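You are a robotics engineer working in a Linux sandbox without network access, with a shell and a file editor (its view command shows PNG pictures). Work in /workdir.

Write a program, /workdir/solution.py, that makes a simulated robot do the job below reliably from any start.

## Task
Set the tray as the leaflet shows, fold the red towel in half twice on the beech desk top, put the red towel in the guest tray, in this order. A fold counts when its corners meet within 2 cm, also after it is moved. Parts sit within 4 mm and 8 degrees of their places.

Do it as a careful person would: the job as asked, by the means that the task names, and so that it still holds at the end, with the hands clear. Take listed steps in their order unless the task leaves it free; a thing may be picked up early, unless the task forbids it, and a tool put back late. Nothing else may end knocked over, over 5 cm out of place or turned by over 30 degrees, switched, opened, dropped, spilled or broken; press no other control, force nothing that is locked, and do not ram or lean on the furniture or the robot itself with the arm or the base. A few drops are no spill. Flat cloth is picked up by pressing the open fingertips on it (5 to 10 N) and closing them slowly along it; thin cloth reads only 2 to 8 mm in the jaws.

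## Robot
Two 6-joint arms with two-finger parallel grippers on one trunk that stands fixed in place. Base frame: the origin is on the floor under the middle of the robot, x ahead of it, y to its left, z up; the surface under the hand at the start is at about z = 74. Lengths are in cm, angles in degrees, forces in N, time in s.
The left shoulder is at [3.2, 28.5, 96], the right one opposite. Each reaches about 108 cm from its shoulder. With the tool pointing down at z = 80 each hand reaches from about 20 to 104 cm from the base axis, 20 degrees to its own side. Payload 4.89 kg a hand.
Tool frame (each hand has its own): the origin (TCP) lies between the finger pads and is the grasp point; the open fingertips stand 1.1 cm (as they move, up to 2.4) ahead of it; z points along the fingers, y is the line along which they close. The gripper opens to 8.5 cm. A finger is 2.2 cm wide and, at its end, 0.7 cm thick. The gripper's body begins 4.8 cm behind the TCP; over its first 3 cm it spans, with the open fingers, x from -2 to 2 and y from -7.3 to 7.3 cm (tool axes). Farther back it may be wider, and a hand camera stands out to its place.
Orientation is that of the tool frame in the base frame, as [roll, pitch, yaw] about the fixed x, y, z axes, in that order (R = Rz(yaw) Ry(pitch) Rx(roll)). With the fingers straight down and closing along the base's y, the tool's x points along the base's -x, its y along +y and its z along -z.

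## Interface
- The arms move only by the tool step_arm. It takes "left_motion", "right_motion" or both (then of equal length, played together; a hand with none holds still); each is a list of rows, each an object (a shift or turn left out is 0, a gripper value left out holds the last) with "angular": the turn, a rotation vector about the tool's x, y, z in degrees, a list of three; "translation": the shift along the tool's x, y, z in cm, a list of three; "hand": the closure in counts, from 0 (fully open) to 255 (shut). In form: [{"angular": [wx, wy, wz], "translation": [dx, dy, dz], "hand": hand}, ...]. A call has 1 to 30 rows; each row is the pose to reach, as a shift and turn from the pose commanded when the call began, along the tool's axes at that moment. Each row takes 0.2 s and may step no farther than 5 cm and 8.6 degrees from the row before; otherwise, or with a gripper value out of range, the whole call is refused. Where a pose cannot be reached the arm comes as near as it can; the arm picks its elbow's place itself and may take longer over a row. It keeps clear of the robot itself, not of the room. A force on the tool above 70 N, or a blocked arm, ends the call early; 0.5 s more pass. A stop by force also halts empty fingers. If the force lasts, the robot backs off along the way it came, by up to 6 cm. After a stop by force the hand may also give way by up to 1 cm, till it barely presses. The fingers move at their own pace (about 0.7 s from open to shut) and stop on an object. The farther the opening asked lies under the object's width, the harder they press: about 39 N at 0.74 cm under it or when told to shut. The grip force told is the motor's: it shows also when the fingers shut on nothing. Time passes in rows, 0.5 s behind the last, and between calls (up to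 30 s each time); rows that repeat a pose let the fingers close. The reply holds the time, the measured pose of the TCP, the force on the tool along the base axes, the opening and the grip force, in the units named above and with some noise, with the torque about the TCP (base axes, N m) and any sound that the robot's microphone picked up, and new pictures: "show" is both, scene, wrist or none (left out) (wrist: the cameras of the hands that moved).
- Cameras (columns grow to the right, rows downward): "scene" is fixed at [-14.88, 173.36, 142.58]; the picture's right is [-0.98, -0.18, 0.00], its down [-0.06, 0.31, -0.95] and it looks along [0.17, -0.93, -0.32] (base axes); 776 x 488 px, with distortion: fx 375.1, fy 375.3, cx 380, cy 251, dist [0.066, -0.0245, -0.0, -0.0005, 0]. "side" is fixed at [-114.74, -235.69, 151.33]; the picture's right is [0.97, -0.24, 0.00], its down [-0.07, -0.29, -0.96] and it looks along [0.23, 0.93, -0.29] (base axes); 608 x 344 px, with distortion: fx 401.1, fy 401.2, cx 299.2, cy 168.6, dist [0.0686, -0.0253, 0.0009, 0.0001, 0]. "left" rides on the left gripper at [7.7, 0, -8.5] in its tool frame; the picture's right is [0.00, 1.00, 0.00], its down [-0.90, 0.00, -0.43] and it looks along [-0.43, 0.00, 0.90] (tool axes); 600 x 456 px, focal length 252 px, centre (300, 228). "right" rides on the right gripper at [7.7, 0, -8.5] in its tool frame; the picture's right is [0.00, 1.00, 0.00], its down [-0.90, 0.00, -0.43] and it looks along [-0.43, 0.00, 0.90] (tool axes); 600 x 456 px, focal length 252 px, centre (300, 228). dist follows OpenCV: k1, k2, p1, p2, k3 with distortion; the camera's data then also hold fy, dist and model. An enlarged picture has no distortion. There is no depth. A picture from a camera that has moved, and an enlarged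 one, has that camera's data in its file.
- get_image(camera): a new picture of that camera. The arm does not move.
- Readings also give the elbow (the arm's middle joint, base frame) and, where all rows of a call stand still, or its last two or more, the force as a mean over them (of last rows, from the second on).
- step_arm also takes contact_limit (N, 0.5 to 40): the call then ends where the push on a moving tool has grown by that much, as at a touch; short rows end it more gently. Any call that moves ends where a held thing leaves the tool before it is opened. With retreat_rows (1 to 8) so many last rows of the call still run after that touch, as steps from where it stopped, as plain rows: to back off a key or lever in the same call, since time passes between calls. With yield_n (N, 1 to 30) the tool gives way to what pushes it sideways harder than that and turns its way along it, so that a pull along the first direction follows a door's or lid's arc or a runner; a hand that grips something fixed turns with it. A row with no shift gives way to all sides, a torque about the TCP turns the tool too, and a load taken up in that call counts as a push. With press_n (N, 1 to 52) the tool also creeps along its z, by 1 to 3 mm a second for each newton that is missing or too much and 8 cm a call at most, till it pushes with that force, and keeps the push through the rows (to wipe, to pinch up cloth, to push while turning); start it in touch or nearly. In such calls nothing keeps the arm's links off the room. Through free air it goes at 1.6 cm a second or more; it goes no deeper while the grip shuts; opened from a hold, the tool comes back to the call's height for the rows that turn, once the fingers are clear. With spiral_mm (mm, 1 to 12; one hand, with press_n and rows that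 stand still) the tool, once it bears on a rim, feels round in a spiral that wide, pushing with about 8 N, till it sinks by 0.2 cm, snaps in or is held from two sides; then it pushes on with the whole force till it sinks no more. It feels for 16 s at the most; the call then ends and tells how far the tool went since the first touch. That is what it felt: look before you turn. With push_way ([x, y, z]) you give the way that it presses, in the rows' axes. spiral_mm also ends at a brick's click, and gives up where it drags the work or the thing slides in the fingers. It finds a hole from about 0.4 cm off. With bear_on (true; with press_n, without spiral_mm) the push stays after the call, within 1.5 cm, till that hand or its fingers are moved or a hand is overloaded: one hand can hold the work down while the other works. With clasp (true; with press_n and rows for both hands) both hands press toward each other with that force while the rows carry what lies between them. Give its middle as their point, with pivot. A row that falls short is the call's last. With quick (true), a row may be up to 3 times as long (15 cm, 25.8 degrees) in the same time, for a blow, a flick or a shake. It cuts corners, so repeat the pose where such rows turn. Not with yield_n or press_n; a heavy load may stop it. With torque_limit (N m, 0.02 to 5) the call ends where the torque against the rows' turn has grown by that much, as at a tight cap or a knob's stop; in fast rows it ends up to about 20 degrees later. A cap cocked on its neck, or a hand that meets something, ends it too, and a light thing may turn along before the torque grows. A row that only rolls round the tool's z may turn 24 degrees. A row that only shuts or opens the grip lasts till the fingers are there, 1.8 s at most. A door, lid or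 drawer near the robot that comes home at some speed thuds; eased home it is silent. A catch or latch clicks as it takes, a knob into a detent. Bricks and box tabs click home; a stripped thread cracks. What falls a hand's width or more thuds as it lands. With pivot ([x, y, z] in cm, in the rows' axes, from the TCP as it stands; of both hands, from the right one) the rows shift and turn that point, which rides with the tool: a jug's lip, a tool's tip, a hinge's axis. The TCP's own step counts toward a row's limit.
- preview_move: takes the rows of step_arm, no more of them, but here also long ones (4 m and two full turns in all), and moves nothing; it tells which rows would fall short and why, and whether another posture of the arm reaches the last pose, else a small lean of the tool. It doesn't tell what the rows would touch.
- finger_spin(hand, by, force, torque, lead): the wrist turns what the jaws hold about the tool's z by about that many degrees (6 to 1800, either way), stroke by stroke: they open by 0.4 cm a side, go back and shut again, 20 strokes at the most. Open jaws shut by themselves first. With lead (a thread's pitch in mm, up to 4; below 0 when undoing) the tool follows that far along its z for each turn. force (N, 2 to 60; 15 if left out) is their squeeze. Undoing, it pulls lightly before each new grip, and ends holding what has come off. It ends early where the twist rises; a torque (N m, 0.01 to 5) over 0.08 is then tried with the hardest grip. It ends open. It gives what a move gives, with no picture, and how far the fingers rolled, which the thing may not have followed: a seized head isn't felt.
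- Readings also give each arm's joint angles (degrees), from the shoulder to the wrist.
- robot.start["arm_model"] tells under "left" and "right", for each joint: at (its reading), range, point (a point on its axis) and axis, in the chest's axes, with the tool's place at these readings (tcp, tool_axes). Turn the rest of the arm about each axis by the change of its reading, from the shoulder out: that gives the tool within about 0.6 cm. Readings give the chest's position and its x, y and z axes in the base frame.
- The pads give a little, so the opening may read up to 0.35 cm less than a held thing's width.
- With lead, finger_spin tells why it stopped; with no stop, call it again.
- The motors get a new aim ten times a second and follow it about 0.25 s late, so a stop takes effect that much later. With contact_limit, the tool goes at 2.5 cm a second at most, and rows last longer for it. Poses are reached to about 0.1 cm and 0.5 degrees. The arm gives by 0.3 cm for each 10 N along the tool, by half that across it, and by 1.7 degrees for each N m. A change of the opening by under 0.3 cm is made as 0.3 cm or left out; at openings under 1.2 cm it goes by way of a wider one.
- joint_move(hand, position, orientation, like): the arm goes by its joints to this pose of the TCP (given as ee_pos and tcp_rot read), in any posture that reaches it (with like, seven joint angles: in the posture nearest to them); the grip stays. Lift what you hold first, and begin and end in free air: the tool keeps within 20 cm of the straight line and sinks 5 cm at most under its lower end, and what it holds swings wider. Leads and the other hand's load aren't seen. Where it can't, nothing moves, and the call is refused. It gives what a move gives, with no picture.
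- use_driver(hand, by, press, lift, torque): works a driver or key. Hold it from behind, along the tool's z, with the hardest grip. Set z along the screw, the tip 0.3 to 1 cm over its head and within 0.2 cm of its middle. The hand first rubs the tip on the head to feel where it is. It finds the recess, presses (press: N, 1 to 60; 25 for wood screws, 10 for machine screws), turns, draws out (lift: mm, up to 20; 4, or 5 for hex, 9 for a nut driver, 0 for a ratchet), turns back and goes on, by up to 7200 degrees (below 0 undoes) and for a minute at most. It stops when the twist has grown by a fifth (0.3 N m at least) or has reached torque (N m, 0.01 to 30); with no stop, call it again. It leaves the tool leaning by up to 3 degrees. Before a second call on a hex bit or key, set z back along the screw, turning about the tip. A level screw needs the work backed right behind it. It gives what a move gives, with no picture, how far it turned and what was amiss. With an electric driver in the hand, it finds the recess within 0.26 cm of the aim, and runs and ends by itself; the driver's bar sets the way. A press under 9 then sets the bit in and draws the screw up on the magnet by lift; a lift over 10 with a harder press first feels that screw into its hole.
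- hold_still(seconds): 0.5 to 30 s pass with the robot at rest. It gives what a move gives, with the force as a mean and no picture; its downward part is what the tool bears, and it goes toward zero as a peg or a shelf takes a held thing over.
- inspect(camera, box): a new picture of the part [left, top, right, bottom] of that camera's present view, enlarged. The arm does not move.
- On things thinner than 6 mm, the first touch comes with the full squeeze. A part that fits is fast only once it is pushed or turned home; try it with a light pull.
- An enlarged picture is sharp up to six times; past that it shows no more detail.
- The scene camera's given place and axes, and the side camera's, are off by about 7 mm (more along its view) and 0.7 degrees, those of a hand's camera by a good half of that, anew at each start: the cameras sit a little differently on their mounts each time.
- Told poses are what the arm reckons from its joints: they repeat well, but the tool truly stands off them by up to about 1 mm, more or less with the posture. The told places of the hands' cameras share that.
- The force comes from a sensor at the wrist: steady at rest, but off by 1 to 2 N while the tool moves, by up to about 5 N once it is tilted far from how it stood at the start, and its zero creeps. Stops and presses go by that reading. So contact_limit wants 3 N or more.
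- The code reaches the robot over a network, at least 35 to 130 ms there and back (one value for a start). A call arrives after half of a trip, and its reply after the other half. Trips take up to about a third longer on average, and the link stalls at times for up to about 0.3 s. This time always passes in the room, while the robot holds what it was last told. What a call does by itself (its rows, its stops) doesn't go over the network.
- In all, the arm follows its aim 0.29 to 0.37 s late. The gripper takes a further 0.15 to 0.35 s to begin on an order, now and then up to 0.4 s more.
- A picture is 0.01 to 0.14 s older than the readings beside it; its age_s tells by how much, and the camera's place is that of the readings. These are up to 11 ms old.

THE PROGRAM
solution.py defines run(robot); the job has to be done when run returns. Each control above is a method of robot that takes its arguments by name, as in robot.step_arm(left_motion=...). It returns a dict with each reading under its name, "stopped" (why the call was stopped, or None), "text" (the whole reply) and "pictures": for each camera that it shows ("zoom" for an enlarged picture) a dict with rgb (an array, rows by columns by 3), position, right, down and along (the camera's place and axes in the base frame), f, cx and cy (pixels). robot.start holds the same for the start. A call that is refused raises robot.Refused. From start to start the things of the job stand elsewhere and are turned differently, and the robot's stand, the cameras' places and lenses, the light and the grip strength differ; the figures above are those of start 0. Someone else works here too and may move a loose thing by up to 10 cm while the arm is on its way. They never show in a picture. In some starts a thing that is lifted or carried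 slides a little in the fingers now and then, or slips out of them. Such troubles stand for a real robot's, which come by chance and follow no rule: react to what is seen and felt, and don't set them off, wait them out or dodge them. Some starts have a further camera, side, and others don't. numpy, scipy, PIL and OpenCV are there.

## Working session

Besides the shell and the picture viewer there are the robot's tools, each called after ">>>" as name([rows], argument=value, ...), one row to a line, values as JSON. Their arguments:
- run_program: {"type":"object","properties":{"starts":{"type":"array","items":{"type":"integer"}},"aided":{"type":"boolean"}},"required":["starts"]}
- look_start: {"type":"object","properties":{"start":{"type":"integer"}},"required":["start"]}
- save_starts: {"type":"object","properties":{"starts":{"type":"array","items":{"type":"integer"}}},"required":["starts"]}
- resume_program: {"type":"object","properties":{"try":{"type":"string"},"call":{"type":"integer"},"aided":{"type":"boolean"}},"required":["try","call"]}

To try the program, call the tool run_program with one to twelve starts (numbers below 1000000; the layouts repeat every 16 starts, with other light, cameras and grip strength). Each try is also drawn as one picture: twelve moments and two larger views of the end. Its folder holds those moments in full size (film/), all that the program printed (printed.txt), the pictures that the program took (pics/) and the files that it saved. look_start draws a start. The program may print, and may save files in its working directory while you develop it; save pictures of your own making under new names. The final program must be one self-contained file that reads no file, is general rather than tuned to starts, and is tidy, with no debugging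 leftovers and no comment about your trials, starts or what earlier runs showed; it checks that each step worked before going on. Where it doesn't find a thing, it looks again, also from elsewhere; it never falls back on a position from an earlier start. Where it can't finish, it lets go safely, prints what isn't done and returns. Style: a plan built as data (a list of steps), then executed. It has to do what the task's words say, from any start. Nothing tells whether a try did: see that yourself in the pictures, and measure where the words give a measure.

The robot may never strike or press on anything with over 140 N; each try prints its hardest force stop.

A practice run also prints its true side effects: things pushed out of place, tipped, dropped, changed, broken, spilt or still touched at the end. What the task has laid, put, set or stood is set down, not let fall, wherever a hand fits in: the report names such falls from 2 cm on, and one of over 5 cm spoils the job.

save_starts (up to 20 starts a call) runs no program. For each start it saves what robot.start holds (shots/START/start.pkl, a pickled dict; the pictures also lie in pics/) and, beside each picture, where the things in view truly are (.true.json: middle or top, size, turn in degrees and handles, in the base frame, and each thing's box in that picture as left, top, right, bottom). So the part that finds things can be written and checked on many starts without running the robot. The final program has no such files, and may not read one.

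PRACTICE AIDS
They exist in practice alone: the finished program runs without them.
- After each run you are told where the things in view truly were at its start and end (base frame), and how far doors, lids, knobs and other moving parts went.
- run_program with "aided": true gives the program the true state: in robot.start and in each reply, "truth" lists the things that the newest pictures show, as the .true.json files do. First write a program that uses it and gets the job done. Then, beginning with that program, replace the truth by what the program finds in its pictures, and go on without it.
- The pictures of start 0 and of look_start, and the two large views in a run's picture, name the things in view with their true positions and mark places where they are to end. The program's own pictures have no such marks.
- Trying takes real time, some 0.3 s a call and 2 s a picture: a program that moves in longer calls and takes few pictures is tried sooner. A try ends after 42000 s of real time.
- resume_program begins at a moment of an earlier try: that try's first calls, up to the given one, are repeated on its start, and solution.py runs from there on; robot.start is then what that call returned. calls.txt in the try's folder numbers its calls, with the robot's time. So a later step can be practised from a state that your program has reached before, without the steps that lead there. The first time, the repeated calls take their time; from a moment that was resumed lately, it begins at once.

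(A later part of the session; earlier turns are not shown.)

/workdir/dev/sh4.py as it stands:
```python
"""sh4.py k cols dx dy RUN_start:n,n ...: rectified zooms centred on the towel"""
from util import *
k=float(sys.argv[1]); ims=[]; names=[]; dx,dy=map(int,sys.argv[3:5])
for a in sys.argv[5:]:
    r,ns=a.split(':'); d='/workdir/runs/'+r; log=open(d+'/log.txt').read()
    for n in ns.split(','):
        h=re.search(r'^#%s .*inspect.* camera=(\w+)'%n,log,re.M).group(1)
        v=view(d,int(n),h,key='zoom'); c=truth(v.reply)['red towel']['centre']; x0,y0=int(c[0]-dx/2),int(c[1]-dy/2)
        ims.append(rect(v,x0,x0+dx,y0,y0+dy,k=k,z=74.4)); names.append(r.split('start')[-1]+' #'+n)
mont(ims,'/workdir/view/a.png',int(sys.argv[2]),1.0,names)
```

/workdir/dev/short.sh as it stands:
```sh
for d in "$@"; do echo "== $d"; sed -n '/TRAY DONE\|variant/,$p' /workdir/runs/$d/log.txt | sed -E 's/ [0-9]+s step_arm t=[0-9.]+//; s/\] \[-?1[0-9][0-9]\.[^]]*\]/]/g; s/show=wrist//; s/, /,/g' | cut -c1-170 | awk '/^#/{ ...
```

>>> run_program(starts=[80,81,82,86,90,95], aided=true)

```text
start 80: the program ran to its end; ended at 409 s after 163 calls; force stops 0; side effects: none; picture: runs/053_start80/film.png
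truly, at the start (base frame, cm): clay cup middle [91.3, -11.0, 77.6], turned -79.0 degrees; tea strainer middle [79.3, -21.8, 76.4], turned -10.0 degrees; clay lid middle [60.8, -13.8, 75.5], turned -113.0 degrees; sugar pot middle [68.9, -14.8, 76.8], turned -89.0 degrees; red towel middle [72.8, 24.8, 75.5], its own corners [[66.2, 23.9, 74.1], [69.5, 15.1, 74.1], [86.0, 35.7, 74.1], [71.0, 42.4, 74.1]], 42% lying open; beech desk top top [87.8, -6.0, 74.0], turned -90.0 degrees; guest tray top [74.0, -40.5, 74.5], turned -90.0 degrees; guest tray middle [79.6, -40.5, 75.0], turned -90.0 degrees
truly, at the end (base frame, cm): clay cup middle [92.1, -44.9, 78.1], turned -79.0 degrees; tea strainer middle [92.1, -45.0, 80.1], turned -10.0 degrees; clay lid middle [92.1, -45.0, 83.4], turned -114.0 degrees; sugar pot middle [92.0, -35.5, 77.3], turned -84.0 degrees; red towel middle [72.8, -40.1, 75.1], its own corners [[64.7, -33.3, 75.5], [63.8, -32.8, 74.6], [63.9, -32.7, 75.0], [64.8, -32.7, 75.1]], 26% lying open; beech desk top top [87.8, -6.0, 74.0], turned -90.0 degrees; guest tray top [74.0, -40.3, 74.5], turned -90.0 degrees; guest tray middle [79.6, -40.4, 75.0], turned -90.0 degrees

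start 81: the program ran to its end; ended at 464 s after 188 calls; force stops 0; side effects: none; picture: runs/053_start81/film.png
truly, at the start (base frame, cm): clay cup middle [71.5, -27.1, 77.6], turned 155.0 degrees; tea strainer middle [82.7, -26.6, 76.4], turned -173.0 degrees; clay lid middle [64.7, -17.9, 75.5], turned 22.0 degrees; sugar pot middle [87.7, -17.8, 76.8], turned -62.0 degrees; red towel middle [80.9, 11.9, 75.8], its own corners [[72.4, 11.2, 75.2], [78.4, 2.6, 74.1], [93.9, 21.8, 74.1], [77.5, 28.7, 74.1]], 42% lying open; beech desk top top [87.8, -11.0, 74.0], turned -90.0 degrees; guest tray top [74.0, -45.5, 74.5], turned -90.0 degrees; guest tray middle [79.6, -45.5, 75.0], turned -90.0 degrees
truly, at the end (base frame, cm): clay cup middle [92.1, -50.0, 78.1], turned 151.0 degrees; tea strainer middle [92.1, -50.0, 80.1], turned -169.0 degrees; clay lid middle [92.1, -50.1, 83.4], turned 21.0 degrees; sugar pot middle [92.0, -40.5, 77.3], turned -57.0 degrees; red towel middle [74.1, -45.0, 75.0], its own corners [[65.0, -38.5, 74.7], [63.3, -40.3, 74.6], [63.5, -39.7, 75.4], [65.5, -38.3, 74.6]], 27% lying open; beech desk top top [87.8, -11.0, 74.0], turned -90.0 degrees; guest tray top [74.0, -45.5, 74.5], turned -90.0 degrees; guest tray middle [79.6, -45.5, 75.0], turned -90.0 degrees

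start 82: the program ran to its end; ended at 366 s after 152 calls; force stops 0; side effects: none; picture: runs/053_start82/film.png
truly, at the start (base frame, cm): clay cup middle [92.0, -15.7, 77.6], turned 84.0 degrees; tea strainer middle [73.7, -0.6, 76.4], turned 70.0 degrees; clay lid middle [74.0, -18.0, 75.5], turned 50.0 degrees; sugar pot middle [88.1, -7.7, 76.8], turned 123.0 degrees; red towel middle [75.7, 28.5, 75.7], its own corners [[67.7, 24.5, 74.1], [75.7, 18.7, 74.1], [79.2, 41.4, 74.1], [66.3, 33.5, 74.1]], 32% lying open; beech desk top top [87.8, -1.0, 74.0], turned -90.0 degrees; guest tray top [74.0, -35.5, 74.5], turned -90.0 degrees; guest tray middle [79.6, -35.5, 75.0], turned -90.0 degrees
truly, at the end (base frame, cm): clay cup middle [92.1, -40.0, 78.1], turned 95.0 degrees; tea strainer middle [92.0, -40.0, 80.1], turned 70.0 degrees; clay lid middle [92.0, -40.1, 83.4], turned 50.0 degrees; sugar pot middle [92.0, -30.5, 77.3], turned 127.0 degrees; red towel middle [73.7, -35.2, 75.1], its own corners [[63.4, -29.4, 75.1], [64.7, -28.8, 75.6], [65.0, -28.4, 75.1], [65.4, -31.1, 75.3]], 25% lying open; beech desk top top [87.8, -1.0, 74.0], turned -90.0 degrees; guest tray top [74.0, -35.5, 74.5], turned -90.0 degrees; guest tray middle [79.6, -35.5, 75.0], turned -90.0 degrees

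start 86: the program ran to its end; ended at 447 s after 182 calls; force stops 0; side effects: none; picture: runs/053_start86/film.png
truly, at the start (base frame, cm): clay cup middle [89.5, -15.3, 77.6], turned 175.0 degrees; tea strainer middle [89.2, -4.9, 76.4], turned 32.0 degrees; clay lid middle [69.2, -18.0, 75.5], turned -125.0 degrees; sugar pot middle [79.1, -23.5, 76.8], turned -153.0 degrees; red towel middle [81.5, 23.8, 75.7], its own corners [[74.1, 16.4, 74.1], [84.9, 15.6, 74.1], [86.3, 40.3, 74.1], [69.9, 29.3, 74.1]], 37% lying open; beech desk top top [92.8, -6.0, 74.0], turned -90.0 degrees; guest tray top [79.0, -40.5, 74.5], turned -90.0 degrees; guest tray middle [84.6, -40.5, 75.0], turned -90.0 degrees
truly, at the end (base frame, cm): clay cup middle [97.1, -44.8, 78.1], turned -150.0 degrees; tea strainer middle [97.0, -44.8, 80.1], turned 33.0 degrees; clay lid middle [97.1, -44.7, 83.4], turned -126.0 degrees; sugar pot middle [97.1, -35.3, 77.3], turned -129.0 degrees; red towel middle [79.6, -39.2, 75.6], its own corners [[70.6, -32.4, 75.5], [69.4, -34.5, 75.9], [70.8, -32.9, 76.4], [70.0, -33.2, 75.8]], 23% lying open; beech desk top top [92.8, -6.0, 74.0], turned -90.0 degrees; guest tray top [79.0, -40.4, 74.5], turned -90.0 degrees; guest tray middle [84.6, -40.4, 75.0], turned -90.0 degrees
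once more: the tea strainer is not between the fingers
once more: the right hand was stopped: stopped in row 1 (right hand): the held thing left the tool; the commanded pose is now the measured one

start 90: the program ran to its end; ended at 885 s after 338 calls; force stops 0; side effects: none; picture: runs/053_start90/film.png
truly, at the start (base frame, cm): clay cup middle [79.5, -14.1, 77.6], turned -123.0 degrees; tea strainer middle [90.8, -11.8, 76.4], turned -154.0 degrees; clay lid middle [67.1, -9.8, 75.5], turned 21.0 degrees; sugar pot middle [75.7, -23.7, 76.8], turned 76.0 degrees; red towel middle [81.2, 21.5, 75.9], its own corners [[73.9, 20.5, 74.2], [78.0, 11.7, 74.1], [95.3, 33.3, 74.1], [76.5, 25.1, 74.6]], 32% lying open; beech desk top top [87.8, -6.0, 74.0], turned -90.0 degrees; guest tray top [74.0, -40.5, 74.5], turned -90.0 degrees; guest tray middle [79.6, -40.5, 75.0], turned -90.0 degrees
truly, at the end (base frame, cm): clay cup middle [92.0, -45.0, 78.1], turned -123.0 degrees; tea strainer middle [92.1, -45.1, 80.1], turned -154.0 degrees; clay lid middle [92.2, -45.1, 83.4], turned 17.0 degrees; sugar pot middle [92.2, -35.5, 77.3], turned 81.0 degrees; red towel middle [74.4, 6.0, 74.1], its own corners [[60.7, -14.0, 74.3], [88.1, -13.0, 75.1], [88.4, 25.6, 74.5], [63.5, 22.8, 75.1]], 99% lying open; beech desk top top [87.8, -6.0, 74.0], turned -90.0 degrees; guest tray top [74.0, -40.5, 74.5], turned -90.0 degrees; guest tray middle [79.6, -40.5, 75.0], turned -90.0 degrees; guest tray leaflet middle [107.9, -2.2, 87.3], turned -90.0 degrees
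setback in 'spread the towel out': the towel does not lie as it should
setback in 'smooth its corners': the towel does not lie as it should
stopped instead of spreading again

start 95: the program ran to its end; ended at 466 s after 179 calls; force stops 0; side effects: none; picture: runs/053_start95/film.png
truly, at the start (base frame, cm): clay cup middle [91.0, -3.0, 77.6], turned -171.0 degrees; tea strainer middle [77.9, -11.0, 76.4], turned -62.0 degrees; clay lid middle [81.6, 0.2, 75.5], turned 166.0 degrees; sugar pot middle [86.2, -14.9, 76.8], turned 110.0 degrees; red towel middle [87.2, 31.9, 75.6], its own corners [[81.0, 31.4, 74.8], [84.6, 22.3, 74.1], [100.3, 44.0, 74.1], [87.1, 48.8, 74.1]], 37% lying open; beech desk top top [92.8, 4.0, 74.0], turned -90.0 degrees; guest tray top [79.0, -30.5, 74.5], turned -90.0 degrees; guest tray middle [84.6, -30.5, 75.0], turned -90.0 degrees
truly, at the end (base frame, cm): clay cup middle [97.1, -35.0, 78.1], turned -171.0 degrees; tea strainer middle [97.2, -34.9, 80.1], turned -62.0 degrees; clay lid middle [97.3, -34.9, 83.4], turned 166.0 degrees; sugar pot middle [97.0, -25.4, 77.3], turned 115.0 degrees; red towel middle [72.7, 6.8, 74.0], its own corners [[86.3, -3.3, 74.3], [59.0, -2.3, 73.3], [60.9, -1.2, 70.7], [85.7, -3.1, 74.1]], 51% lying open; beech desk top top [92.8, 4.0, 74.0], turned -90.0 degrees; guest tray top [79.0, -30.5, 74.5], turned -90.0 degrees; guest tray middle [84.6, -30.5, 75.0], turned -90.0 degrees
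setback in 'fold it in half again': the jaws did not close on all layers of the towel
setback in 'fold it in half again': the jaws did not close on all layers of the towel
setback in 'fold it in half again': the jaws did not close on all layers of the towel
setback in 'fold it in half again': the jaws did not close on all layers of the towel
not done: fold it in half again; lay it in the tray
```

```bash
cd /workdir; for s in 80 81 82 86 95; do echo == $s; sed -n '/STEP fold it in half$/,$p' runs/053_start$s/log.txt | grep -E "STEP|towel \[|clamped|folded|overhang|SETBACK|pinched|stretched|inspect" | sed -E 's/ [0-9]+s inspect.*camera=(.).*/\1/; s/ +/ /g; s/np.float64//g; s/, /,/g' | tr '\n' '|' | sed 's/| towel/\n  /g; s/|STEP/\nSTEP/g' | cut -c1-260 | head -42; done
```

```text
== 80
STEP fold it in half
   [[60.7,-11.7,74.4],[87.6,-11.2,74.9],[87.3,23.4,74.1],[59.9,23.2,74.1]] 0.88 78.4| pinched [0.24,0.24]
   [[60.4,5.0,76.0],[87.1,4.8,76.1],[87.6,6.0,75.5],[60.3,5.7,75.4]] 0.08 95.4| stretched to 24.4
   [[55.4,-12.4,77.6],[81.8,-13.5,77.8],[82.3,-12.0,77.3],[55.2,-11.5,77.0]] 0.08 97.1
   [[55.1,-2.8,73.4],[82.0,-2.8,75.1],[82.3,-2.7,74.1],[55.1,-2.5,72.9]] 0.49 76.4
   [[55.1,-2.8,73.3],[82.0,-2.8,75.1],[82.3,-2.7,74.1],[55.1,-2.6,72.9]] 0.5 75.4|#130r| folded? share 0.495 [68.3 6.7] [27. 19.5] -0.4 [27.2 26.7 19.2 19.8] even 0.64
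STEP fold it in half again| overhang [(3.08),(2.86)]
   [[55.1,-2.8,73.3],[82.0,-2.8,75.1],[82.3,-2.7,74.1],[55.1,-2.5,72.9]] 0.5 75.4
   [[54.9,-2.8,74.5],[82.0,-2.8,75.1],[82.3,-2.7,74.1],[54.7,-2.6,74.2]] 0.5 75.5
   [[54.8,-2.7,75.0],[81.9,-2.8,75.1],[82.3,-2.7,74.1],[54.8,-2.6,74.9]] 0.5 75.4| clamped [0.27,0.24]
   [[62.2,-6.1,104.2],[64.3,-6.4,77.0],[63.2,-6.5,76.7],[62.0,-6.0,104.4]] 0.06 104.4|#137s
   [[62.2,-6.1,104.2],[65.0,-6.4,77.1],[64.0,-6.5,76.7],[62.0,-6.0,104.4]] 0.07 104.4
   [[51.6,-6.2,104.2],[53.4,-6.5,77.0],[52.0,-6.6,76.7],[51.5,-6.0,104.3]] 0.06 104.3|#139s
   [[51.6,-6.2,104.2],[53.1,-6.5,77.0],[52.1,-6.6,76.7],[51.5,-6.0,104.3]] 0.05 104.3
   [[79.2,-6.2,77.6],[55.4,-6.7,72.9],[55.1,-6.8,73.8],[79.1,-6.1,77.8]] 0.47 78.0|#141s
   [[67.6,-6.2,85.0],[55.4,-6.6,72.9],[55.1,-6.8,73.8],[67.5,-6.0,85.2]] 0.31 85.4|#143s
   [[55.4,-6.2,76.5],[54.9,-6.6,73.0],[54.7,-6.8,74.6],[55.3,-6.1,76.5]] 0.26 76.7|#145s
   [[56.0,-5.7,77.7],[55.1,-6.7,72.9],[54.8,-6.8,73.8],[55.2,-5.8,76.8]] 0.26 77.7
   [[54.7,-6.3,74.1],[55.4,-6.7,72.6],[54.8,-6.8,73.6],[54.5,-6.1,73.6]] 0.26 75.9|#149r| folded? share 0.251 [61. 3.1] [13.5 19.8] 0.1 [13.2 13.5 19.8 20.1] even 0.65
STEP lay it in the tray
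   [[54.7,-6.3,74.9],[54.8,-7.0,74.2],[54.7,-6.8,74.5],[54.4,-6.1,74.7]] 0.26 75.9
   [[54.7,-6.3,75.2],[54.8,-6.8,75.0],[54.7,-6.8,75.0],[54.4,-6.1,75.2]] 0.26 75.9| clamped [0.41]
   [[66.4,-10.3,100.6],[66.3,-10.9,101.0],[66.3,-10.7,101.0],[66.1,-10.1,100.7]] 0.08 101.0
   [[83.1,-45.1,101.1],[82.7,-45.0,101.4],[82.8,-44.9,101.4],[83.3,-44.7,101.0]] 0.07 101.4|#157s
   [[65.3,-34.1,77.9],[64.8,-34.0,78.1],[65.0,-33.9,78.1],[65.5,-33.8,77.8]] 0.25 78.1|#159s
   [[65.7,-34.4,78.1],[64.9,-34.1,77.7],[65.1,-34.2,78.1],[65.9,-34.0,78.0]] 0.26 78.1
   [[64.7,-33.3,75.5],[63.8,-32.8,74.6],[63.9,-32.7,75.0],[64.8,-32.7,75.1]] 0.26 76.3|#163r| folded? share 0.271 [ 73.2 -40.3] [20.4 14. ] -6.3 [20.8 20.5 13. 14.3] even 0.60|
== 81
STEP fold it in half
   [[61.0,-13.9,74.1],[88.3,-11.4,74.1],[86.8,23.3,74.4],[59.3,21.2,74.4]] 0.9 78.3| pinched [0.3,0.22]
   [[60.0,5.9,76.0],[86.5,6.4,76.4],[87.7,7.4,75.6],[60.6,5.5,75.9]] 0.08 95.4| stretched to 24.2
   [[55.3,-10.5,77.3],[81.6,-11.3,78.0],[82.6,-10.6,77.3],[55.4,-10.6,77.6]] 0.08 97.0
   [[55.1,-3.0,72.6],[81.7,-2.6,74.4],[82.5,-2.7,74.1],[55.4,-2.2,73.0]] 0.5 76.3
   [[55.3,-3.0,72.5],[81.7,-2.6,74.4],[82.5,-2.7,74.1],[55.5,-2.2,72.8]] 0.52 75.5|#154r| folded? share 0.495 [68.4 6.7] [27.2 19.4] -0.5 [27.1 26.8 19. 19.5] even 0.64
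STEP fold it in half again| overhang [(2.83),(2.38)]
   [[54.8,-3.1,74.0],[81.7,-2.6,74.4],[82.5,-2.7,74.1],[54.9,-2.2,74.1]] 0.52 75.5
   [[54.4,-3.0,75.1],[81.7,-2.6,74.4],[82.5,-2.7,74.1],[55.0,-2.2,74.9]] 0.52 75.5| clamped [0.22,0.22]
   [[62.1,-6.5,105.2],[64.0,-6.3,78.0],[64.0,-7.0,77.2],[62.0,-5.6,104.7]] 0.08 105.2|#161s
   [[62.1,-6.5,105.2],[63.8,-6.2,78.0],[63.8,-7.0,77.2],[62.0,-5.6,104.7]] 0.07 105.2
   [[51.6,-6.4,105.2],[52.0,-6.3,78.1],[51.9,-7.2,77.2],[51.6,-5.6,104.7]] 0.06 105.2|#163s
   [[51.6,-6.4,105.2],[52.0,-6.3,78.1],[52.0,-7.2,77.2],[51.6,-5.6,104.7]] 0.06 105.2
   [[79.7,-6.5,77.9],[56.3,-7.7,74.0],[55.7,-7.7,74.6],[79.6,-5.7,77.5]] 0.46 77.9|#165s
   [[67.6,-6.4,85.4],[56.4,-7.7,74.1],[55.7,-7.8,74.6],[67.6,-5.5,85.0]] 0.31 85.4|#167s
   [[54.6,-6.3,76.8],[56.1,-7.8,73.9],[55.3,-7.6,74.9],[55.0,-5.5,76.4]] 0.27 76.8|#169s
   [[54.6,-6.0,77.1],[56.2,-7.8,74.0],[55.5,-7.7,74.6],[54.8,-5.3,76.6]] 0.27 77.3
   [[54.2,-6.4,73.4],[56.2,-7.8,74.0],[55.4,-7.7,74.4],[54.2,-5.6,73.4]] 0.27 76.2|#173r| folded? share 0.262 [61. 3.] [13.9 19.9] -1.9 [13.5 14. 19.5 20.6] even 0.64
STEP lay it in the tray
   [[54.0,-6.5,74.3],[56.1,-7.8,74.0],[55.4,-7.7,74.6],[54.1,-5.7,74.2]] 0.27 76.2
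   [[53.8,-6.4,75.4],[56.2,-7.8,74.7],[55.5,-7.7,75.1],[54.1,-5.7,75.1]] 0.27 76.1| clamped [0.41]
   [[66.4,-11.9,101.3],[67.8,-14.2,100.9],[67.6,-13.6,101.2],[66.4,-11.6,100.7]] 0.1 101.3
   [[84.3,-49.2,101.5],[82.9,-51.4,101.6],[83.3,-50.8,101.8],[84.5,-49.2,100.9]] 0.09 101.8|#182s
   [[65.8,-38.7,77.9],[64.4,-40.8,77.8],[64.7,-40.2,78.1],[66.1,-38.7,77.3]] 0.25 78.1|#184s
   [[65.6,-38.8,77.5],[64.1,-41.0,77.3],[64.9,-40.6,78.2],[66.0,-38.7,77.1]] 0.26 78.2
   [[65.0,-38.5,74.7],[63.3,-40.3,74.6],[63.5,-39.7,75.4],[65.5,-38.3,74.6]] 0.27 77.2|#188r| folded? share 0.277 [ 74.3 -45.1] [20.5 14.3] -0.2 [21.3 20.6 13.7 15.3] even 0.59|
== 82
STEP fold it in half
   [[86.8,-11.0,74.6],[59.3,-11.0,74.5],[59.4,24.1,74.1],[85.4,23.0,75.2]] 0.9 78.4| pinched [0.23,0.23]
   [[86.5,4.8,75.4],[59.2,6.6,75.5],[59.3,7.8,75.6],[85.0,7.6,76.4]] 0.07 95.4| stretched to 24.6
   [[82.3,-13.6,77.4],[55.1,-11.6,77.3],[55.3,-10.0,77.4],[80.6,-10.7,78.4]] 0.07 97.1
   [[82.4,-3.1,74.7],[54.7,-3.1,74.1],[54.9,-2.4,73.1],[80.7,-1.2,74.1]] 0.48 76.3|#119r| folded? share 0.503 [68.5 6.9] [27. 19.7] 0.3 [27.1 27. 19.5 19.5] even 0.64
STEP fold it in half again| overhang [(2.86),(2.59)]
   [[82.4,-3.1,74.7],[54.7,-3.1,74.3],[54.6,-2.4,74.3],[80.7,-1.2,74.1]] 0.5 75.8
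   [[82.3,-3.1,74.7],[54.8,-3.1,75.1],[54.7,-2.3,75.0],[80.6,-1.2,74.1]] 0.5 75.1| clamped [0.48,0.28]
   [[64.4,-7.0,77.2],[62.4,-6.7,104.6],[62.2,-5.9,104.9],[62.3,-5.1,78.7]] 0.06 104.9|#126s
   [[64.8,-7.0,77.2],[62.4,-6.7,104.6],[62.3,-5.9,104.9],[62.6,-5.3,78.7]] 0.06 104.9
   [[53.2,-6.9,77.1],[52.0,-6.6,104.5],[51.8,-5.8,104.8],[51.0,-5.2,78.6]] 0.06 104.8|#128s
   [[53.2,-6.9,77.1],[51.9,-6.6,104.5],[51.8,-5.8,104.8],[51.0,-5.1,78.6]] 0.06 104.8
   [[55.6,-7.3,73.8],[79.8,-6.6,77.7],[79.7,-5.8,78.0],[57.1,-5.6,75.2]] 0.45 78.2|#130s
   [[55.6,-7.3,73.8],[79.8,-6.6,77.6],[79.7,-5.8,78.0],[57.1,-5.6,75.2]] 0.45 78.2
   [[55.6,-7.3,73.8],[67.9,-6.7,85.1],[67.8,-5.9,85.5],[57.1,-5.6,75.2]] 0.3 85.7|#132s
   [[55.7,-7.2,72.7],[55.3,-6.6,76.6],[55.1,-5.8,76.7],[56.8,-5.4,74.4]] 0.26 76.7|#134s
   [[55.7,-7.3,72.8],[55.2,-6.2,77.1],[55.0,-5.6,77.0],[56.9,-5.4,74.5]] 0.26 77.6
   [[55.7,-7.3,72.7],[54.3,-6.4,75.7],[54.1,-5.9,74.8],[56.5,-5.6,74.9]] 0.27 76.1|#138r| folded? share 0.255 [61.3 3.2] [13.5 20. ] -0.6 [13.5 13.5 19.8 20.2] even 0.66
STEP lay it in the tray
   [[55.3,-7.3,74.2],[54.4,-6.3,76.0],[54.1,-5.8,75.1],[56.5,-5.6,75.0]] 0.27 76.1
   [[55.3,-7.3,74.7],[54.2,-6.6,75.3],[54.1,-5.9,75.1],[56.6,-5.5,74.4]] 0.27 76.1| clamped [0.48]
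   [[66.5,-9.3,101.1],[66.0,-8.1,101.2],[65.7,-7.6,100.8],[67.2,-8.7,98.9]] 0.11 101.2
   [[82.7,-40.9,101.7],[83.5,-40.2,101.7],[83.9,-39.7,101.1],[83.3,-41.8,99.6]] 0.11 101.7|#146s
   [[64.6,-30.0,78.1],[65.4,-29.3,78.2],[66.0,-29.0,77.7],[65.8,-31.3,76.4]] 0.25 78.2|#148s
   [[64.5,-30.0,78.0],[65.8,-29.3,78.4],[66.0,-28.9,77.7],[65.9,-31.4,76.5]] 0.25 78.4
   [[63.4,-29.4,75.1],[64.7,-28.8,75.6],[65.0,-28.4,75.1],[65.4,-31.1,75.3]] 0.25 77.2|#152r| folded? share 0.264 [ 74.4 -35.5] [20.5 13.6] -2.5 [21.4 20.3 14. 12.6] even 0.60|
== 86
STEP fold it in half
   [[93.0,-11.0,74.1],[65.4,-11.9,74.8],[64.3,23.1,74.1],[91.7,24.0,74.1]] 0.9 78.3| pinched [0.24,0.24]
   [[92.7,5.7,75.9],[65.3,4.0,76.0],[64.7,4.9,76.1],[91.9,7.1,75.8]] 0.08 95.6| stretched to 24.5
   [[87.9,-12.4,78.0],[60.7,-14.1,77.4],[60.1,-13.3,77.5],[87.0,-10.9,77.6]] 0.08 97.3
   [[87.2,-3.2,74.2],[59.4,-2.9,74.3],[59.1,-1.7,73.2],[86.6,-2.8,74.1]] 0.48 76.3
   [[87.2,-3.2,74.2],[59.4,-2.9,74.3],[59.2,-1.7,73.0],[86.6,-2.8,74.1]] 0.5 75.5|#149r| folded? share 0.492 [73.4 7. ] [26.7 19.5] -0.5 [27.1 27. 19.3 19.7] even 0.67
STEP fold it in half again| overhang [(2.83),(2.87)]
   [[87.2,-3.2,74.2],[59.5,-2.9,74.4],[59.5,-1.5,72.7],[86.6,-2.8,74.1]] 0.5 75.6
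   [[87.2,-3.2,74.2],[59.8,-2.6,76.2],[59.2,-1.1,74.9],[86.6,-2.8,74.1]] 0.5 76.3
   [[87.2,-3.2,74.2],[59.5,-2.2,75.0],[59.3,0.0,75.1],[86.5,-2.8,74.1]] 0.51 75.8| clamped [0.29,0.33]
   [[66.5,-6.3,76.6],[67.1,-5.9,104.4],[66.9,-3.9,105.0],[66.1,-6.4,77.6]] 0.07 105.0|#156s
   [[67.3,-6.3,76.6],[67.1,-5.9,104.4],[66.9,-3.9,105.0],[66.7,-6.3,77.6]] 0.06 105.0
   [[56.5,-6.3,76.6],[56.6,-5.9,104.4],[56.5,-3.9,105.0],[55.7,-6.4,77.6]] 0.06 105.0|#158s
   [[57.0,-6.3,76.6],[56.6,-5.9,104.4],[56.4,-3.9,105.0],[56.0,-6.4,77.6]] 0.06 105.0
   [[59.9,-6.3,73.1],[84.2,-6.0,77.7],[84.1,-3.9,78.3],[60.2,-6.2,74.1]] 0.47 78.3|#160s
   [[59.9,-6.3,73.2],[84.2,-6.0,77.7],[84.1,-4.0,78.3],[60.2,-6.2,74.1]] 0.47 78.3
   [[59.9,-6.3,73.1],[72.6,-5.9,85.2],[72.4,-3.9,85.8],[60.2,-6.1,74.1]] 0.31 85.8|#162s
   [[59.9,-6.3,73.1],[72.6,-5.9,85.3],[72.4,-3.9,85.8],[60.2,-6.1,74.1]] 0.31 85.8
   [[58.9,-6.2,73.2],[60.1,-5.9,76.6],[59.8,-3.9,76.9],[59.2,-6.0,74.1]] 0.26 77.0|#164s
   [[59.2,-6.2,72.5],[60.1,-5.9,76.7],[59.7,-3.7,77.3],[59.4,-6.0,73.2]] 0.26 77.4
   [[59.2,-6.2,72.4],[59.8,-6.3,74.0],[58.6,-4.8,74.5],[59.4,-6.0,73.2]] 0.26 75.6|#168r| folded? share 0.241 [66.1 3.5] [13.2 19.5] 0.1 [13. 13. 19.8 19.6] even 0.68
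STEP lay it in the tray
   [[60.2,-5.9,72.5],[59.7,-6.3,74.3],[58.6,-4.8,74.8],[59.2,-6.0,73.6]] 0.26 75.6
   [[59.3,-5.8,74.7],[60.1,-6.3,76.4],[59.4,-4.7,77.2],[59.4,-5.9,75.9]] 0.26 77.2
   [[59.4,-5.7,74.5],[60.1,-6.4,75.7],[59.2,-4.9,75.7],[59.3,-5.8,75.7]] 0.27 75.7| clamped [1.52]
   [[71.1,-9.7,100.4],[72.1,-10.9,100.8],[71.1,-9.1,100.3],[71.3,-9.8,100.7]] 0.12 100.8
   [[88.8,-44.4,100.7],[87.9,-45.9,101.4],[89.2,-44.3,100.6],[88.7,-44.6,101.1]] 0.11 101.4|#176s
   [[88.8,-44.3,100.7],[87.9,-45.9,101.4],[89.2,-44.2,100.6],[88.7,-44.6,101.1]] 0.11 101.4
   [[71.4,-33.3,77.6],[70.3,-34.6,78.4],[71.8,-33.2,77.6],[71.2,-33.4,77.9]] 0.23 78.4|#178s
   [[71.4,-33.4,77.3],[70.3,-34.9,78.5],[72.3,-33.6,78.3],[71.5,-33.8,78.3]] 0.23 78.5
   [[70.6,-32.4,75.5],[69.4,-34.5,75.9],[70.8,-32.9,76.4],[70.0,-33.2,75.8]] 0.23 77.3|#182r| folded? share 0.248 [ 80.1 -39.2] [20.6 13.1] 5.8 [20.6 20.3 12.1 12.6] even 0.61|
== 95
STEP fold it in half
   [[92.4,-11.5,74.1],[65.1,-10.9,74.8],[65.9,24.0,74.9],[93.3,23.5,74.1]] 0.9 78.3| pinched [0.22,0.22]
   [[92.9,3.6,75.9],[65.8,6.5,75.7],[65.7,8.8,76.2],[92.8,7.3,75.8]] 0.08 95.5| stretched to 24.4
   [[87.5,-13.5,77.9],[60.6,-11.9,77.4],[60.2,-9.8,77.8],[87.1,-11.5,77.5]] 0.08 97.2
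   [[86.5,-3.2,74.3],[59.0,-2.4,74.0],[59.3,-1.0,71.7],[85.9,-3.1,74.1]] 0.48 76.2
   [[86.5,-3.3,74.3],[59.1,-2.4,73.9],[60.2,-1.2,71.1],[85.9,-3.1,74.1]] 0.5 75.6|#137r| folded? share 0.490 [73.1 7. ] [26.8 19.4] -1.3 [26.8 27. 19.3 19.5] even 0.65
STEP fold it in half again| overhang [(3.04),(3.15)]
   [[86.5,-3.3,74.3],[59.1,-2.5,73.8],[61.7,-1.2,70.8],[85.9,-3.1,74.1]] 0.5 75.6
   [[86.5,-3.3,74.3],[59.1,-2.4,74.3],[61.3,-1.0,70.7],[85.9,-3.1,74.1]] 0.51 75.7
   [[86.4,-3.3,74.3],[59.1,-2.4,75.1],[61.7,-1.0,71.2],[85.8,-3.1,74.1]] 0.51 75.1| clamped [0.22,0.15]|SETBACK the jaws did not close on all layers of the towel
   [[86.4,-3.3,74.3],[59.0,-2.4,73.6],[60.8,-1.2,70.8],[85.8,-3.1,74.1]] 0.51 75.0|#148r| folded? share 0.488 [73. 7.1] [26.7 19.5] -1.6 [26.8 26.7 19.3 19.7] even 0.65
STEP fold it in half again| overhang [(3.04),(3.4)]
   [[86.4,-3.3,74.3],[59.0,-2.4,73.6],[61.8,-1.2,70.7],[85.8,-3.1,74.1]] 0.51 75.0
   [[86.4,-3.3,74.3],[58.9,-2.4,74.3],[61.0,-1.2,70.8],[85.8,-3.1,74.1]] 0.51 75.6
   [[86.3,-3.3,74.3],[59.0,-2.4,75.1],[61.7,-1.0,71.1],[85.7,-3.1,74.1]] 0.51 75.2| clamped [0.22,0.15]|SETBACK the jaws did not close on all layers of the towel
   [[86.3,-3.3,74.3],[59.0,-2.4,73.5],[60.8,-1.2,70.8],[85.7,-3.1,74.1]] 0.51 74.9|#159r| folded? share 0.488 [73. 7.1] [26.7 19.4] -1.6 [26.8 26.7 19.2 19.6] even 0.65
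STEP fold it in half again| overhang [(3.02),(3.4)]
   [[86.3,-3.3,74.3],[59.0,-2.4,73.5],[61.7,-1.1,70.7],[85.7,-3.1,74.1]] 0.51 74.9
   [[86.3,-3.3,74.3],[58.9,-2.4,74.3],[61.0,-1.2,70.8],[85.7,-3.1,74.1]] 0.51 75.6
   [[86.3,-3.3,74.3],[59.0,-2.4,75.1],[61.7,-1.0,71.1],[85.7,-3.1,74.1]] 0.52 75.2| clamped [0.22,0.18]|SETBACK the jaws did not close on all layers of the towel
   [[86.3,-3.3,74.3],[59.0,-2.4,73.4],[61.0,-1.2,70.7],[85.7,-3.1,74.1]] 0.51 74.8|#170r| folded? share 0.487 [73. 7.1] [26.7 19.4] -1.6 [26.8 26.7 19.2 19.6] even 0.65
STEP fold it in half again| overhang [(3.04),(3.4)]
   [[86.3,-3.3,74.3],[59.0,-2.4,73.5],[61.8,-1.2,70.6],[85.7,-3.1,74.1]] 0.51 74.9
   [[86.3,-3.3,74.3],[58.8,-2.3,74.2],[60.9,-1.2,70.8],[85.7,-3.1,74.1]] 0.51 75.6
   [[86.3,-3.3,74.3],[59.0,-2.3,75.1],[61.6,-0.9,71.1],[85.7,-3.1,74.1]] 0.52 75.3| clamped [0.22,0.18]|SETBACK the jaws did not close on all layers of the towel|
```

```bash
cd /workdir/dev && python sh4.py 14 5 32 26 053_start80:130 053_start81:154 053_start82:119 053_start86:149 053_start95:137 053_start80:149 053_start81:173 053_start82:138 053_start86:168 053_start95:148 053_start80:163 053_start81:188 053_start82:152 053_start86:182; ls -la /workdir/runs/053_start*/log.txt; for s in 80 81 82 86 90 95; do tail -3 /workdir/runs/053_start$s/log.txt | grep -o "^#[0-9]* [0-9]*s" | tail -1; done
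```

```text
-rw-r--r-- 1 agent agent 35012 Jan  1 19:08 /workdir/runs/053_start80/log.txt
-rw-r--r-- 1 agent agent 40219 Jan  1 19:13 /workdir/runs/053_start81/log.txt
-rw-r--r-- 1 agent agent 31610 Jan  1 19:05 /workdir/runs/053_start82/log.txt
-rw-r--r-- 1 agent agent 36414 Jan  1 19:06 /workdir/runs/053_start86/log.txt
-rw-r--r-- 1 agent agent 70613 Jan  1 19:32 /workdir/runs/053_start90/log.txt
-rw-r--r-- 1 agent agent 37023 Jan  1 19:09 /workdir/runs/053_start95/log.txt
#179 1050s
```

View /workdir/view/a.png

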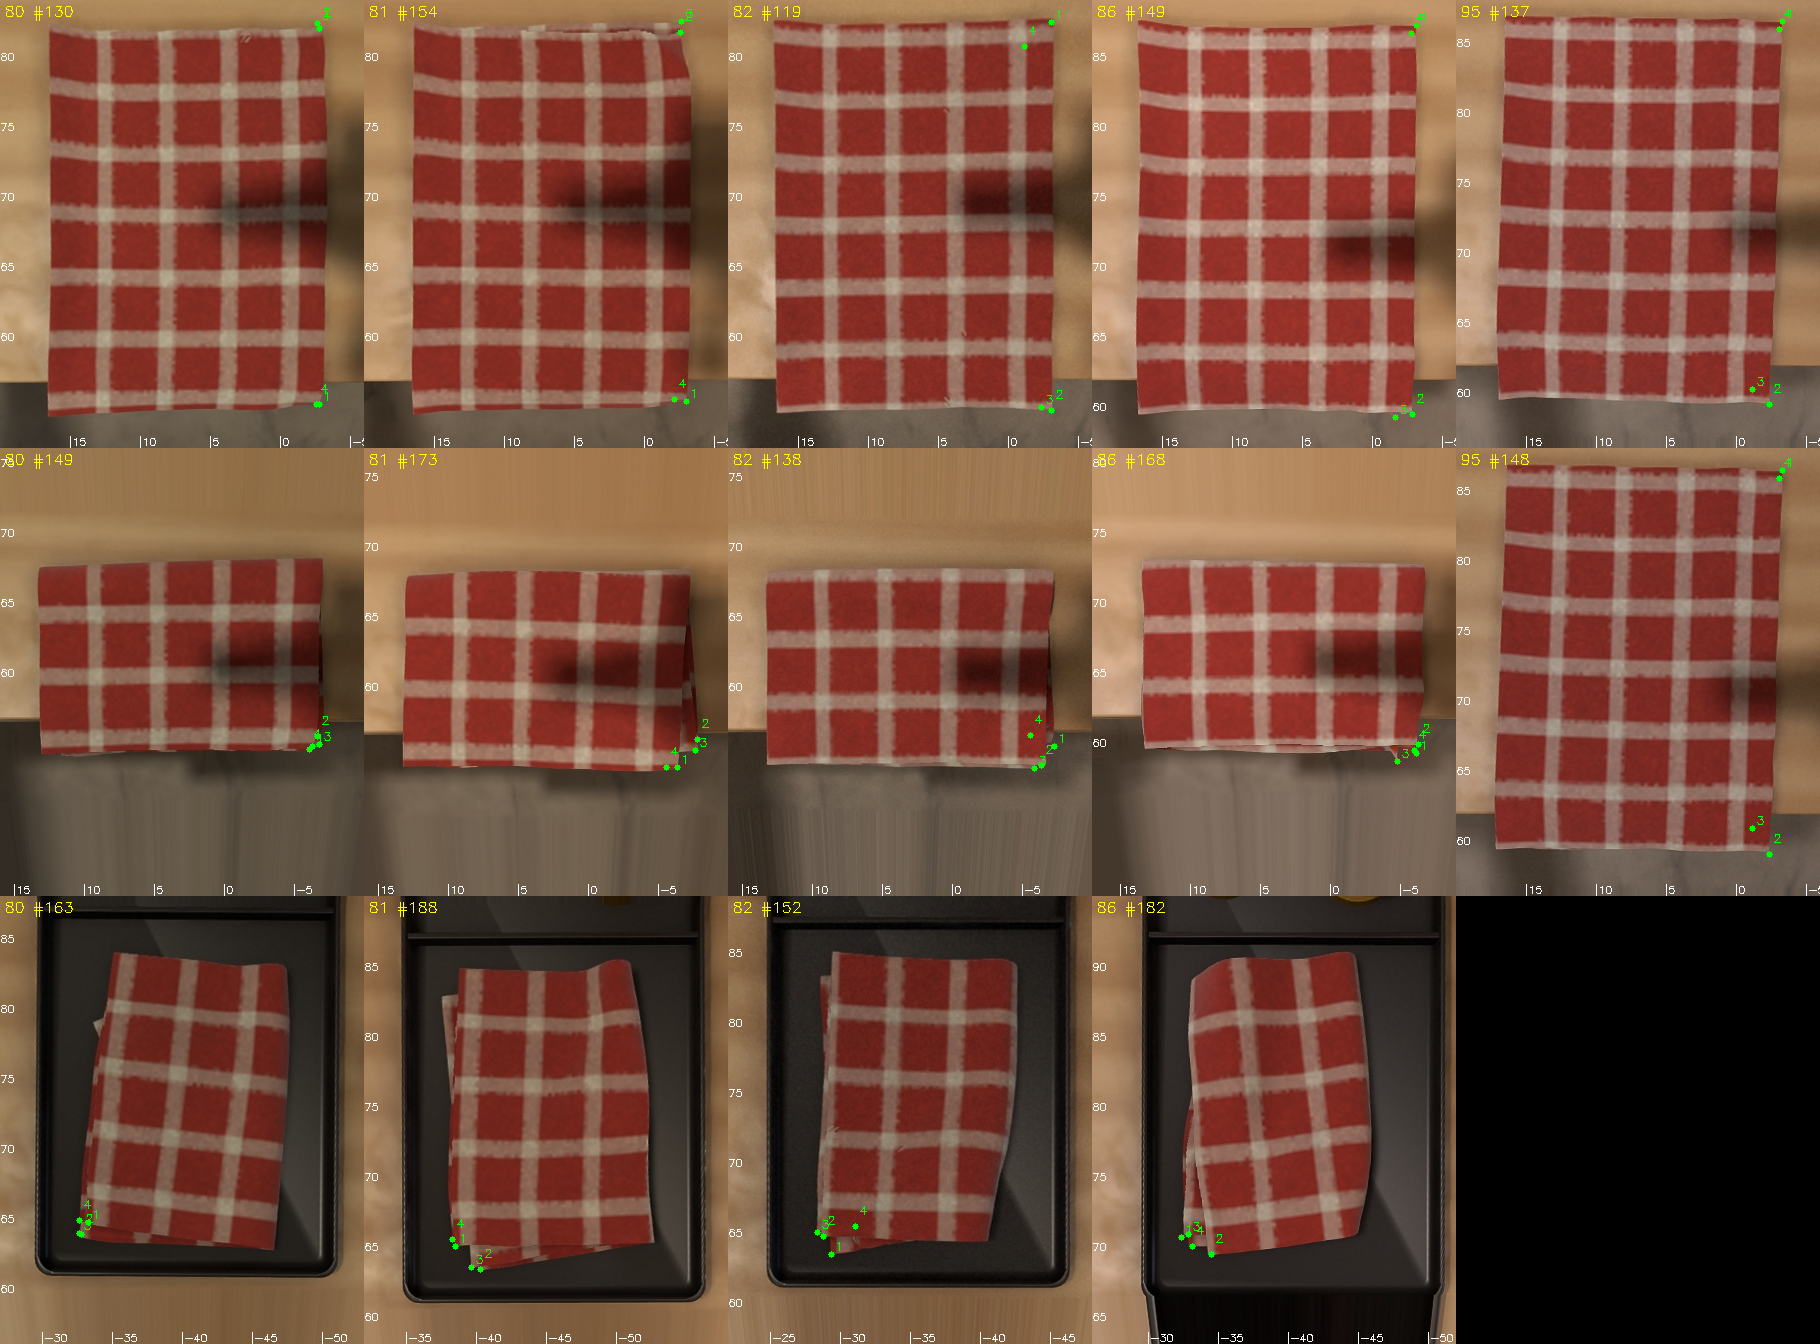

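```bash
cd /workdir/dev && python c1.py 053_start80 053_start81 053_start82 053_start86 053_start90 053_start95; for s in 80 81 82 86 90 95; do echo -n "$s: "; grep -E "inspect.*camera=(left|right)|STEP s|STEP fold it in half$|flat\?" ../runs/053_start$s/log.txt | sed -E 's/ [0-9]+s inspect.*//; s/ +/ /g; s/flat\? share.*short//' | tr '\n' ' '; echo; done; cat p.py
```

```text
053_start80 l2@2.4 r0@3.6 l2@1.4 r1@1.9 / l3@2.8 r0@2.0 / / |SMOOTH l2@5.6 r1@5.1 -> err [0.3 0.9 0.6 0.2] z [0.3 0.8 0.  0. ] -> err [0.3 0.9 0.6 0.2] z [0.3 0.8 0.  0. ]
053_start81 l0@3.2 r2@3.4 l2@2.7 r0@2.8 l2@3.1 r1@2.8 / / |SMOOTH l3@4.7 r0@5.6 -> err [0.8 4.3 0.1 0.9] z [1.6 1.9 0.1 0. ] l2@5.8 r1@3.1 -> err [0.2 1.1 0.3 0.3] z [0.  0.  0.3 0.3]
053_start82 l2@1.8 r0@3.8 l2@2.7 r1@2.7 / / |SMOOTH l3@3.8 r0@5.6 -> err [0.1 0.1 0.1 1.8] z [0.5 0.4 0.  1.1] -> err [0.1 0.1 0.1 1.8] z [0.5 0.4 0.  1.1]
053_start86 l2@3.3 r0@3.5 l2@2.7 r1@2.3 / / |SMOOTH l3@5.4 r0@5.9 -> err [0.2 0.1 0.1 0.6] z [0.  0.5 0.  0. ] -> err [0.2 0.1 0.1 0.6] z [0.  0.5 0.  0. ]
053_start90 l2@3.5 r0@2.7 l2@2.6 r0@2.1 l2@2.9 r1@3.3 l2@2.8 r1@2.2 l2@2.6 r1@2.1 l2@2.8 r0@3.4 l2@2.8 r0@3.6 l2@2.9 r1@2.0 l2@3.2 r0@3.4 l2@2.5 r1@2.3 / / |SMOOTH l3@2.9 r0@6.0 -> err [0.3 0.2 0.3 4.8] z [0.3 0.  0.  0.1] l2@5.6 r1@6.0 -> err [0.5 0.9 0.5 4. ] z [0.2 1.2 0.2 1.1]
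053_start95 l3@3.2 r1@3.2 l3@2.8 r1@3.4 l2@0.8 r1@2.7 / / |SMOOTH l3@6.1 r0@6.1 -> err [0.6 0.1 0.1 0.2] z [0.  0.7 0.8 0. ] -> err [0.6 0.1 0.1 0.2] z [0.  0.7 0.8 0. ]
80: STEP set the clay cup in the large ring STEP set the tea strainer in the clay cup STEP set the clay lid in the tea strainer STEP set the sugar pot in the small ring STEP spread the towel out #55 #63 #74 #88 #100 STEP smooth its corners #117   [0.6 0.5 0.7 0.5]   [0.6 0.5 0.7 0.5] STEP fold it in half #130 #149 #163 
81: STEP set the clay cup in the large ring STEP set the tea strainer in the clay cup STEP set the clay lid in the tea strainer STEP set the sugar pot in the small ring STEP spread the towel out #55 #63 #74 #83 #94 #108 STEP smooth its corners #125   [1.2 0.2 2.8 0.1] #142   [-0.1 0.8 0.1 1. ]   [-0.1 0.8 0.1 1. ] STEP fold it in half #154 #173 #188 
82: STEP set the clay cup in the large ring STEP set the tea strainer in the clay cup STEP set the clay lid in the tea strainer STEP set the sugar pot in the small ring STEP spread the towel out #55 #63 #75 #88 STEP smooth its corners #106   [0.9 0.5 0.2 0.1]   [0.9 0.5 0.2 0.1] STEP fold it in half #119 #138 #152 
86: STEP set the clay cup in the large ring STEP set the tea strainer in the clay cup STEP set the clay lid in the tea strainer STEP set the sugar pot in the small ring STEP spread the towel out #88 #96 #107 #120 STEP smooth its corners #137   [0.6 0.6 0.5 0.3]   [0.6 0.6 0.5 0.3] STEP fold it in half #149 #168 #182 
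90: STEP set the clay cup in the large ring STEP set the tea strainer in the clay cup STEP set the clay lid in the tea strainer STEP set the sugar pot in the small ring STEP spread the towel out #55 #63 #74 #83 #95 #105 #117 #126 #138 #147 #159 #168 #180 #189 #200 STEP spread the towel out #206 #215 #226 #235 #248 #261 STEP smooth its corners #278   [2.4 0.7 0.7 0.1] #296   [-0.1 2.2 0.2 0.2] #314   [ 2.1 0.2 0.6 -0.4]   [ 2.1 0.2 0.6 -0.4] #320 STEP smooth its corners #338   [-0. 2.3 0.2 0.3] 
95: STEP set the clay cup in the large ring STEP set the tea strainer in the clay cup STEP set the clay lid in the tea strainer STEP set the sugar pot in the small ring STEP spread the towel out #55 #57 #65 #76 #84 #95 #108 STEP smooth its corners #125   [0.6 0.5 0.3 0.5]   [0.6 0.5 0.3 0.5] STEP fold it in half #137 #148 #159 #170 
"""p.py RUN cols scale n:key ...: raw pictures of replies"""
from util import *
d='/workdir/runs/'+sys.argv[1]; ims=[]; names=[]
for a in sys.argv[4:]:
    n,k=a.split(':'); k={'l':'left','r':'right','z':'zoom','s':'scene','d':'side'}[k]
    ims.append(reply(d,int(n))['pictures'][k]['rgb'][:,:,::-1].copy()); names.append(a)
mont(ims,'/workdir/view/a.png',int(sys.argv[2]),float(sys.argv[3]),names)
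```

```bash
cd /workdir/dev && python sh4.py 11 4 36 46 053_start80:100,117 053_start81:108,125,142 053_start82:88,106 053_start86:120,137 053_start95:108,125 053_start90:261,278,296,314,338
```

```text
(no output)
```

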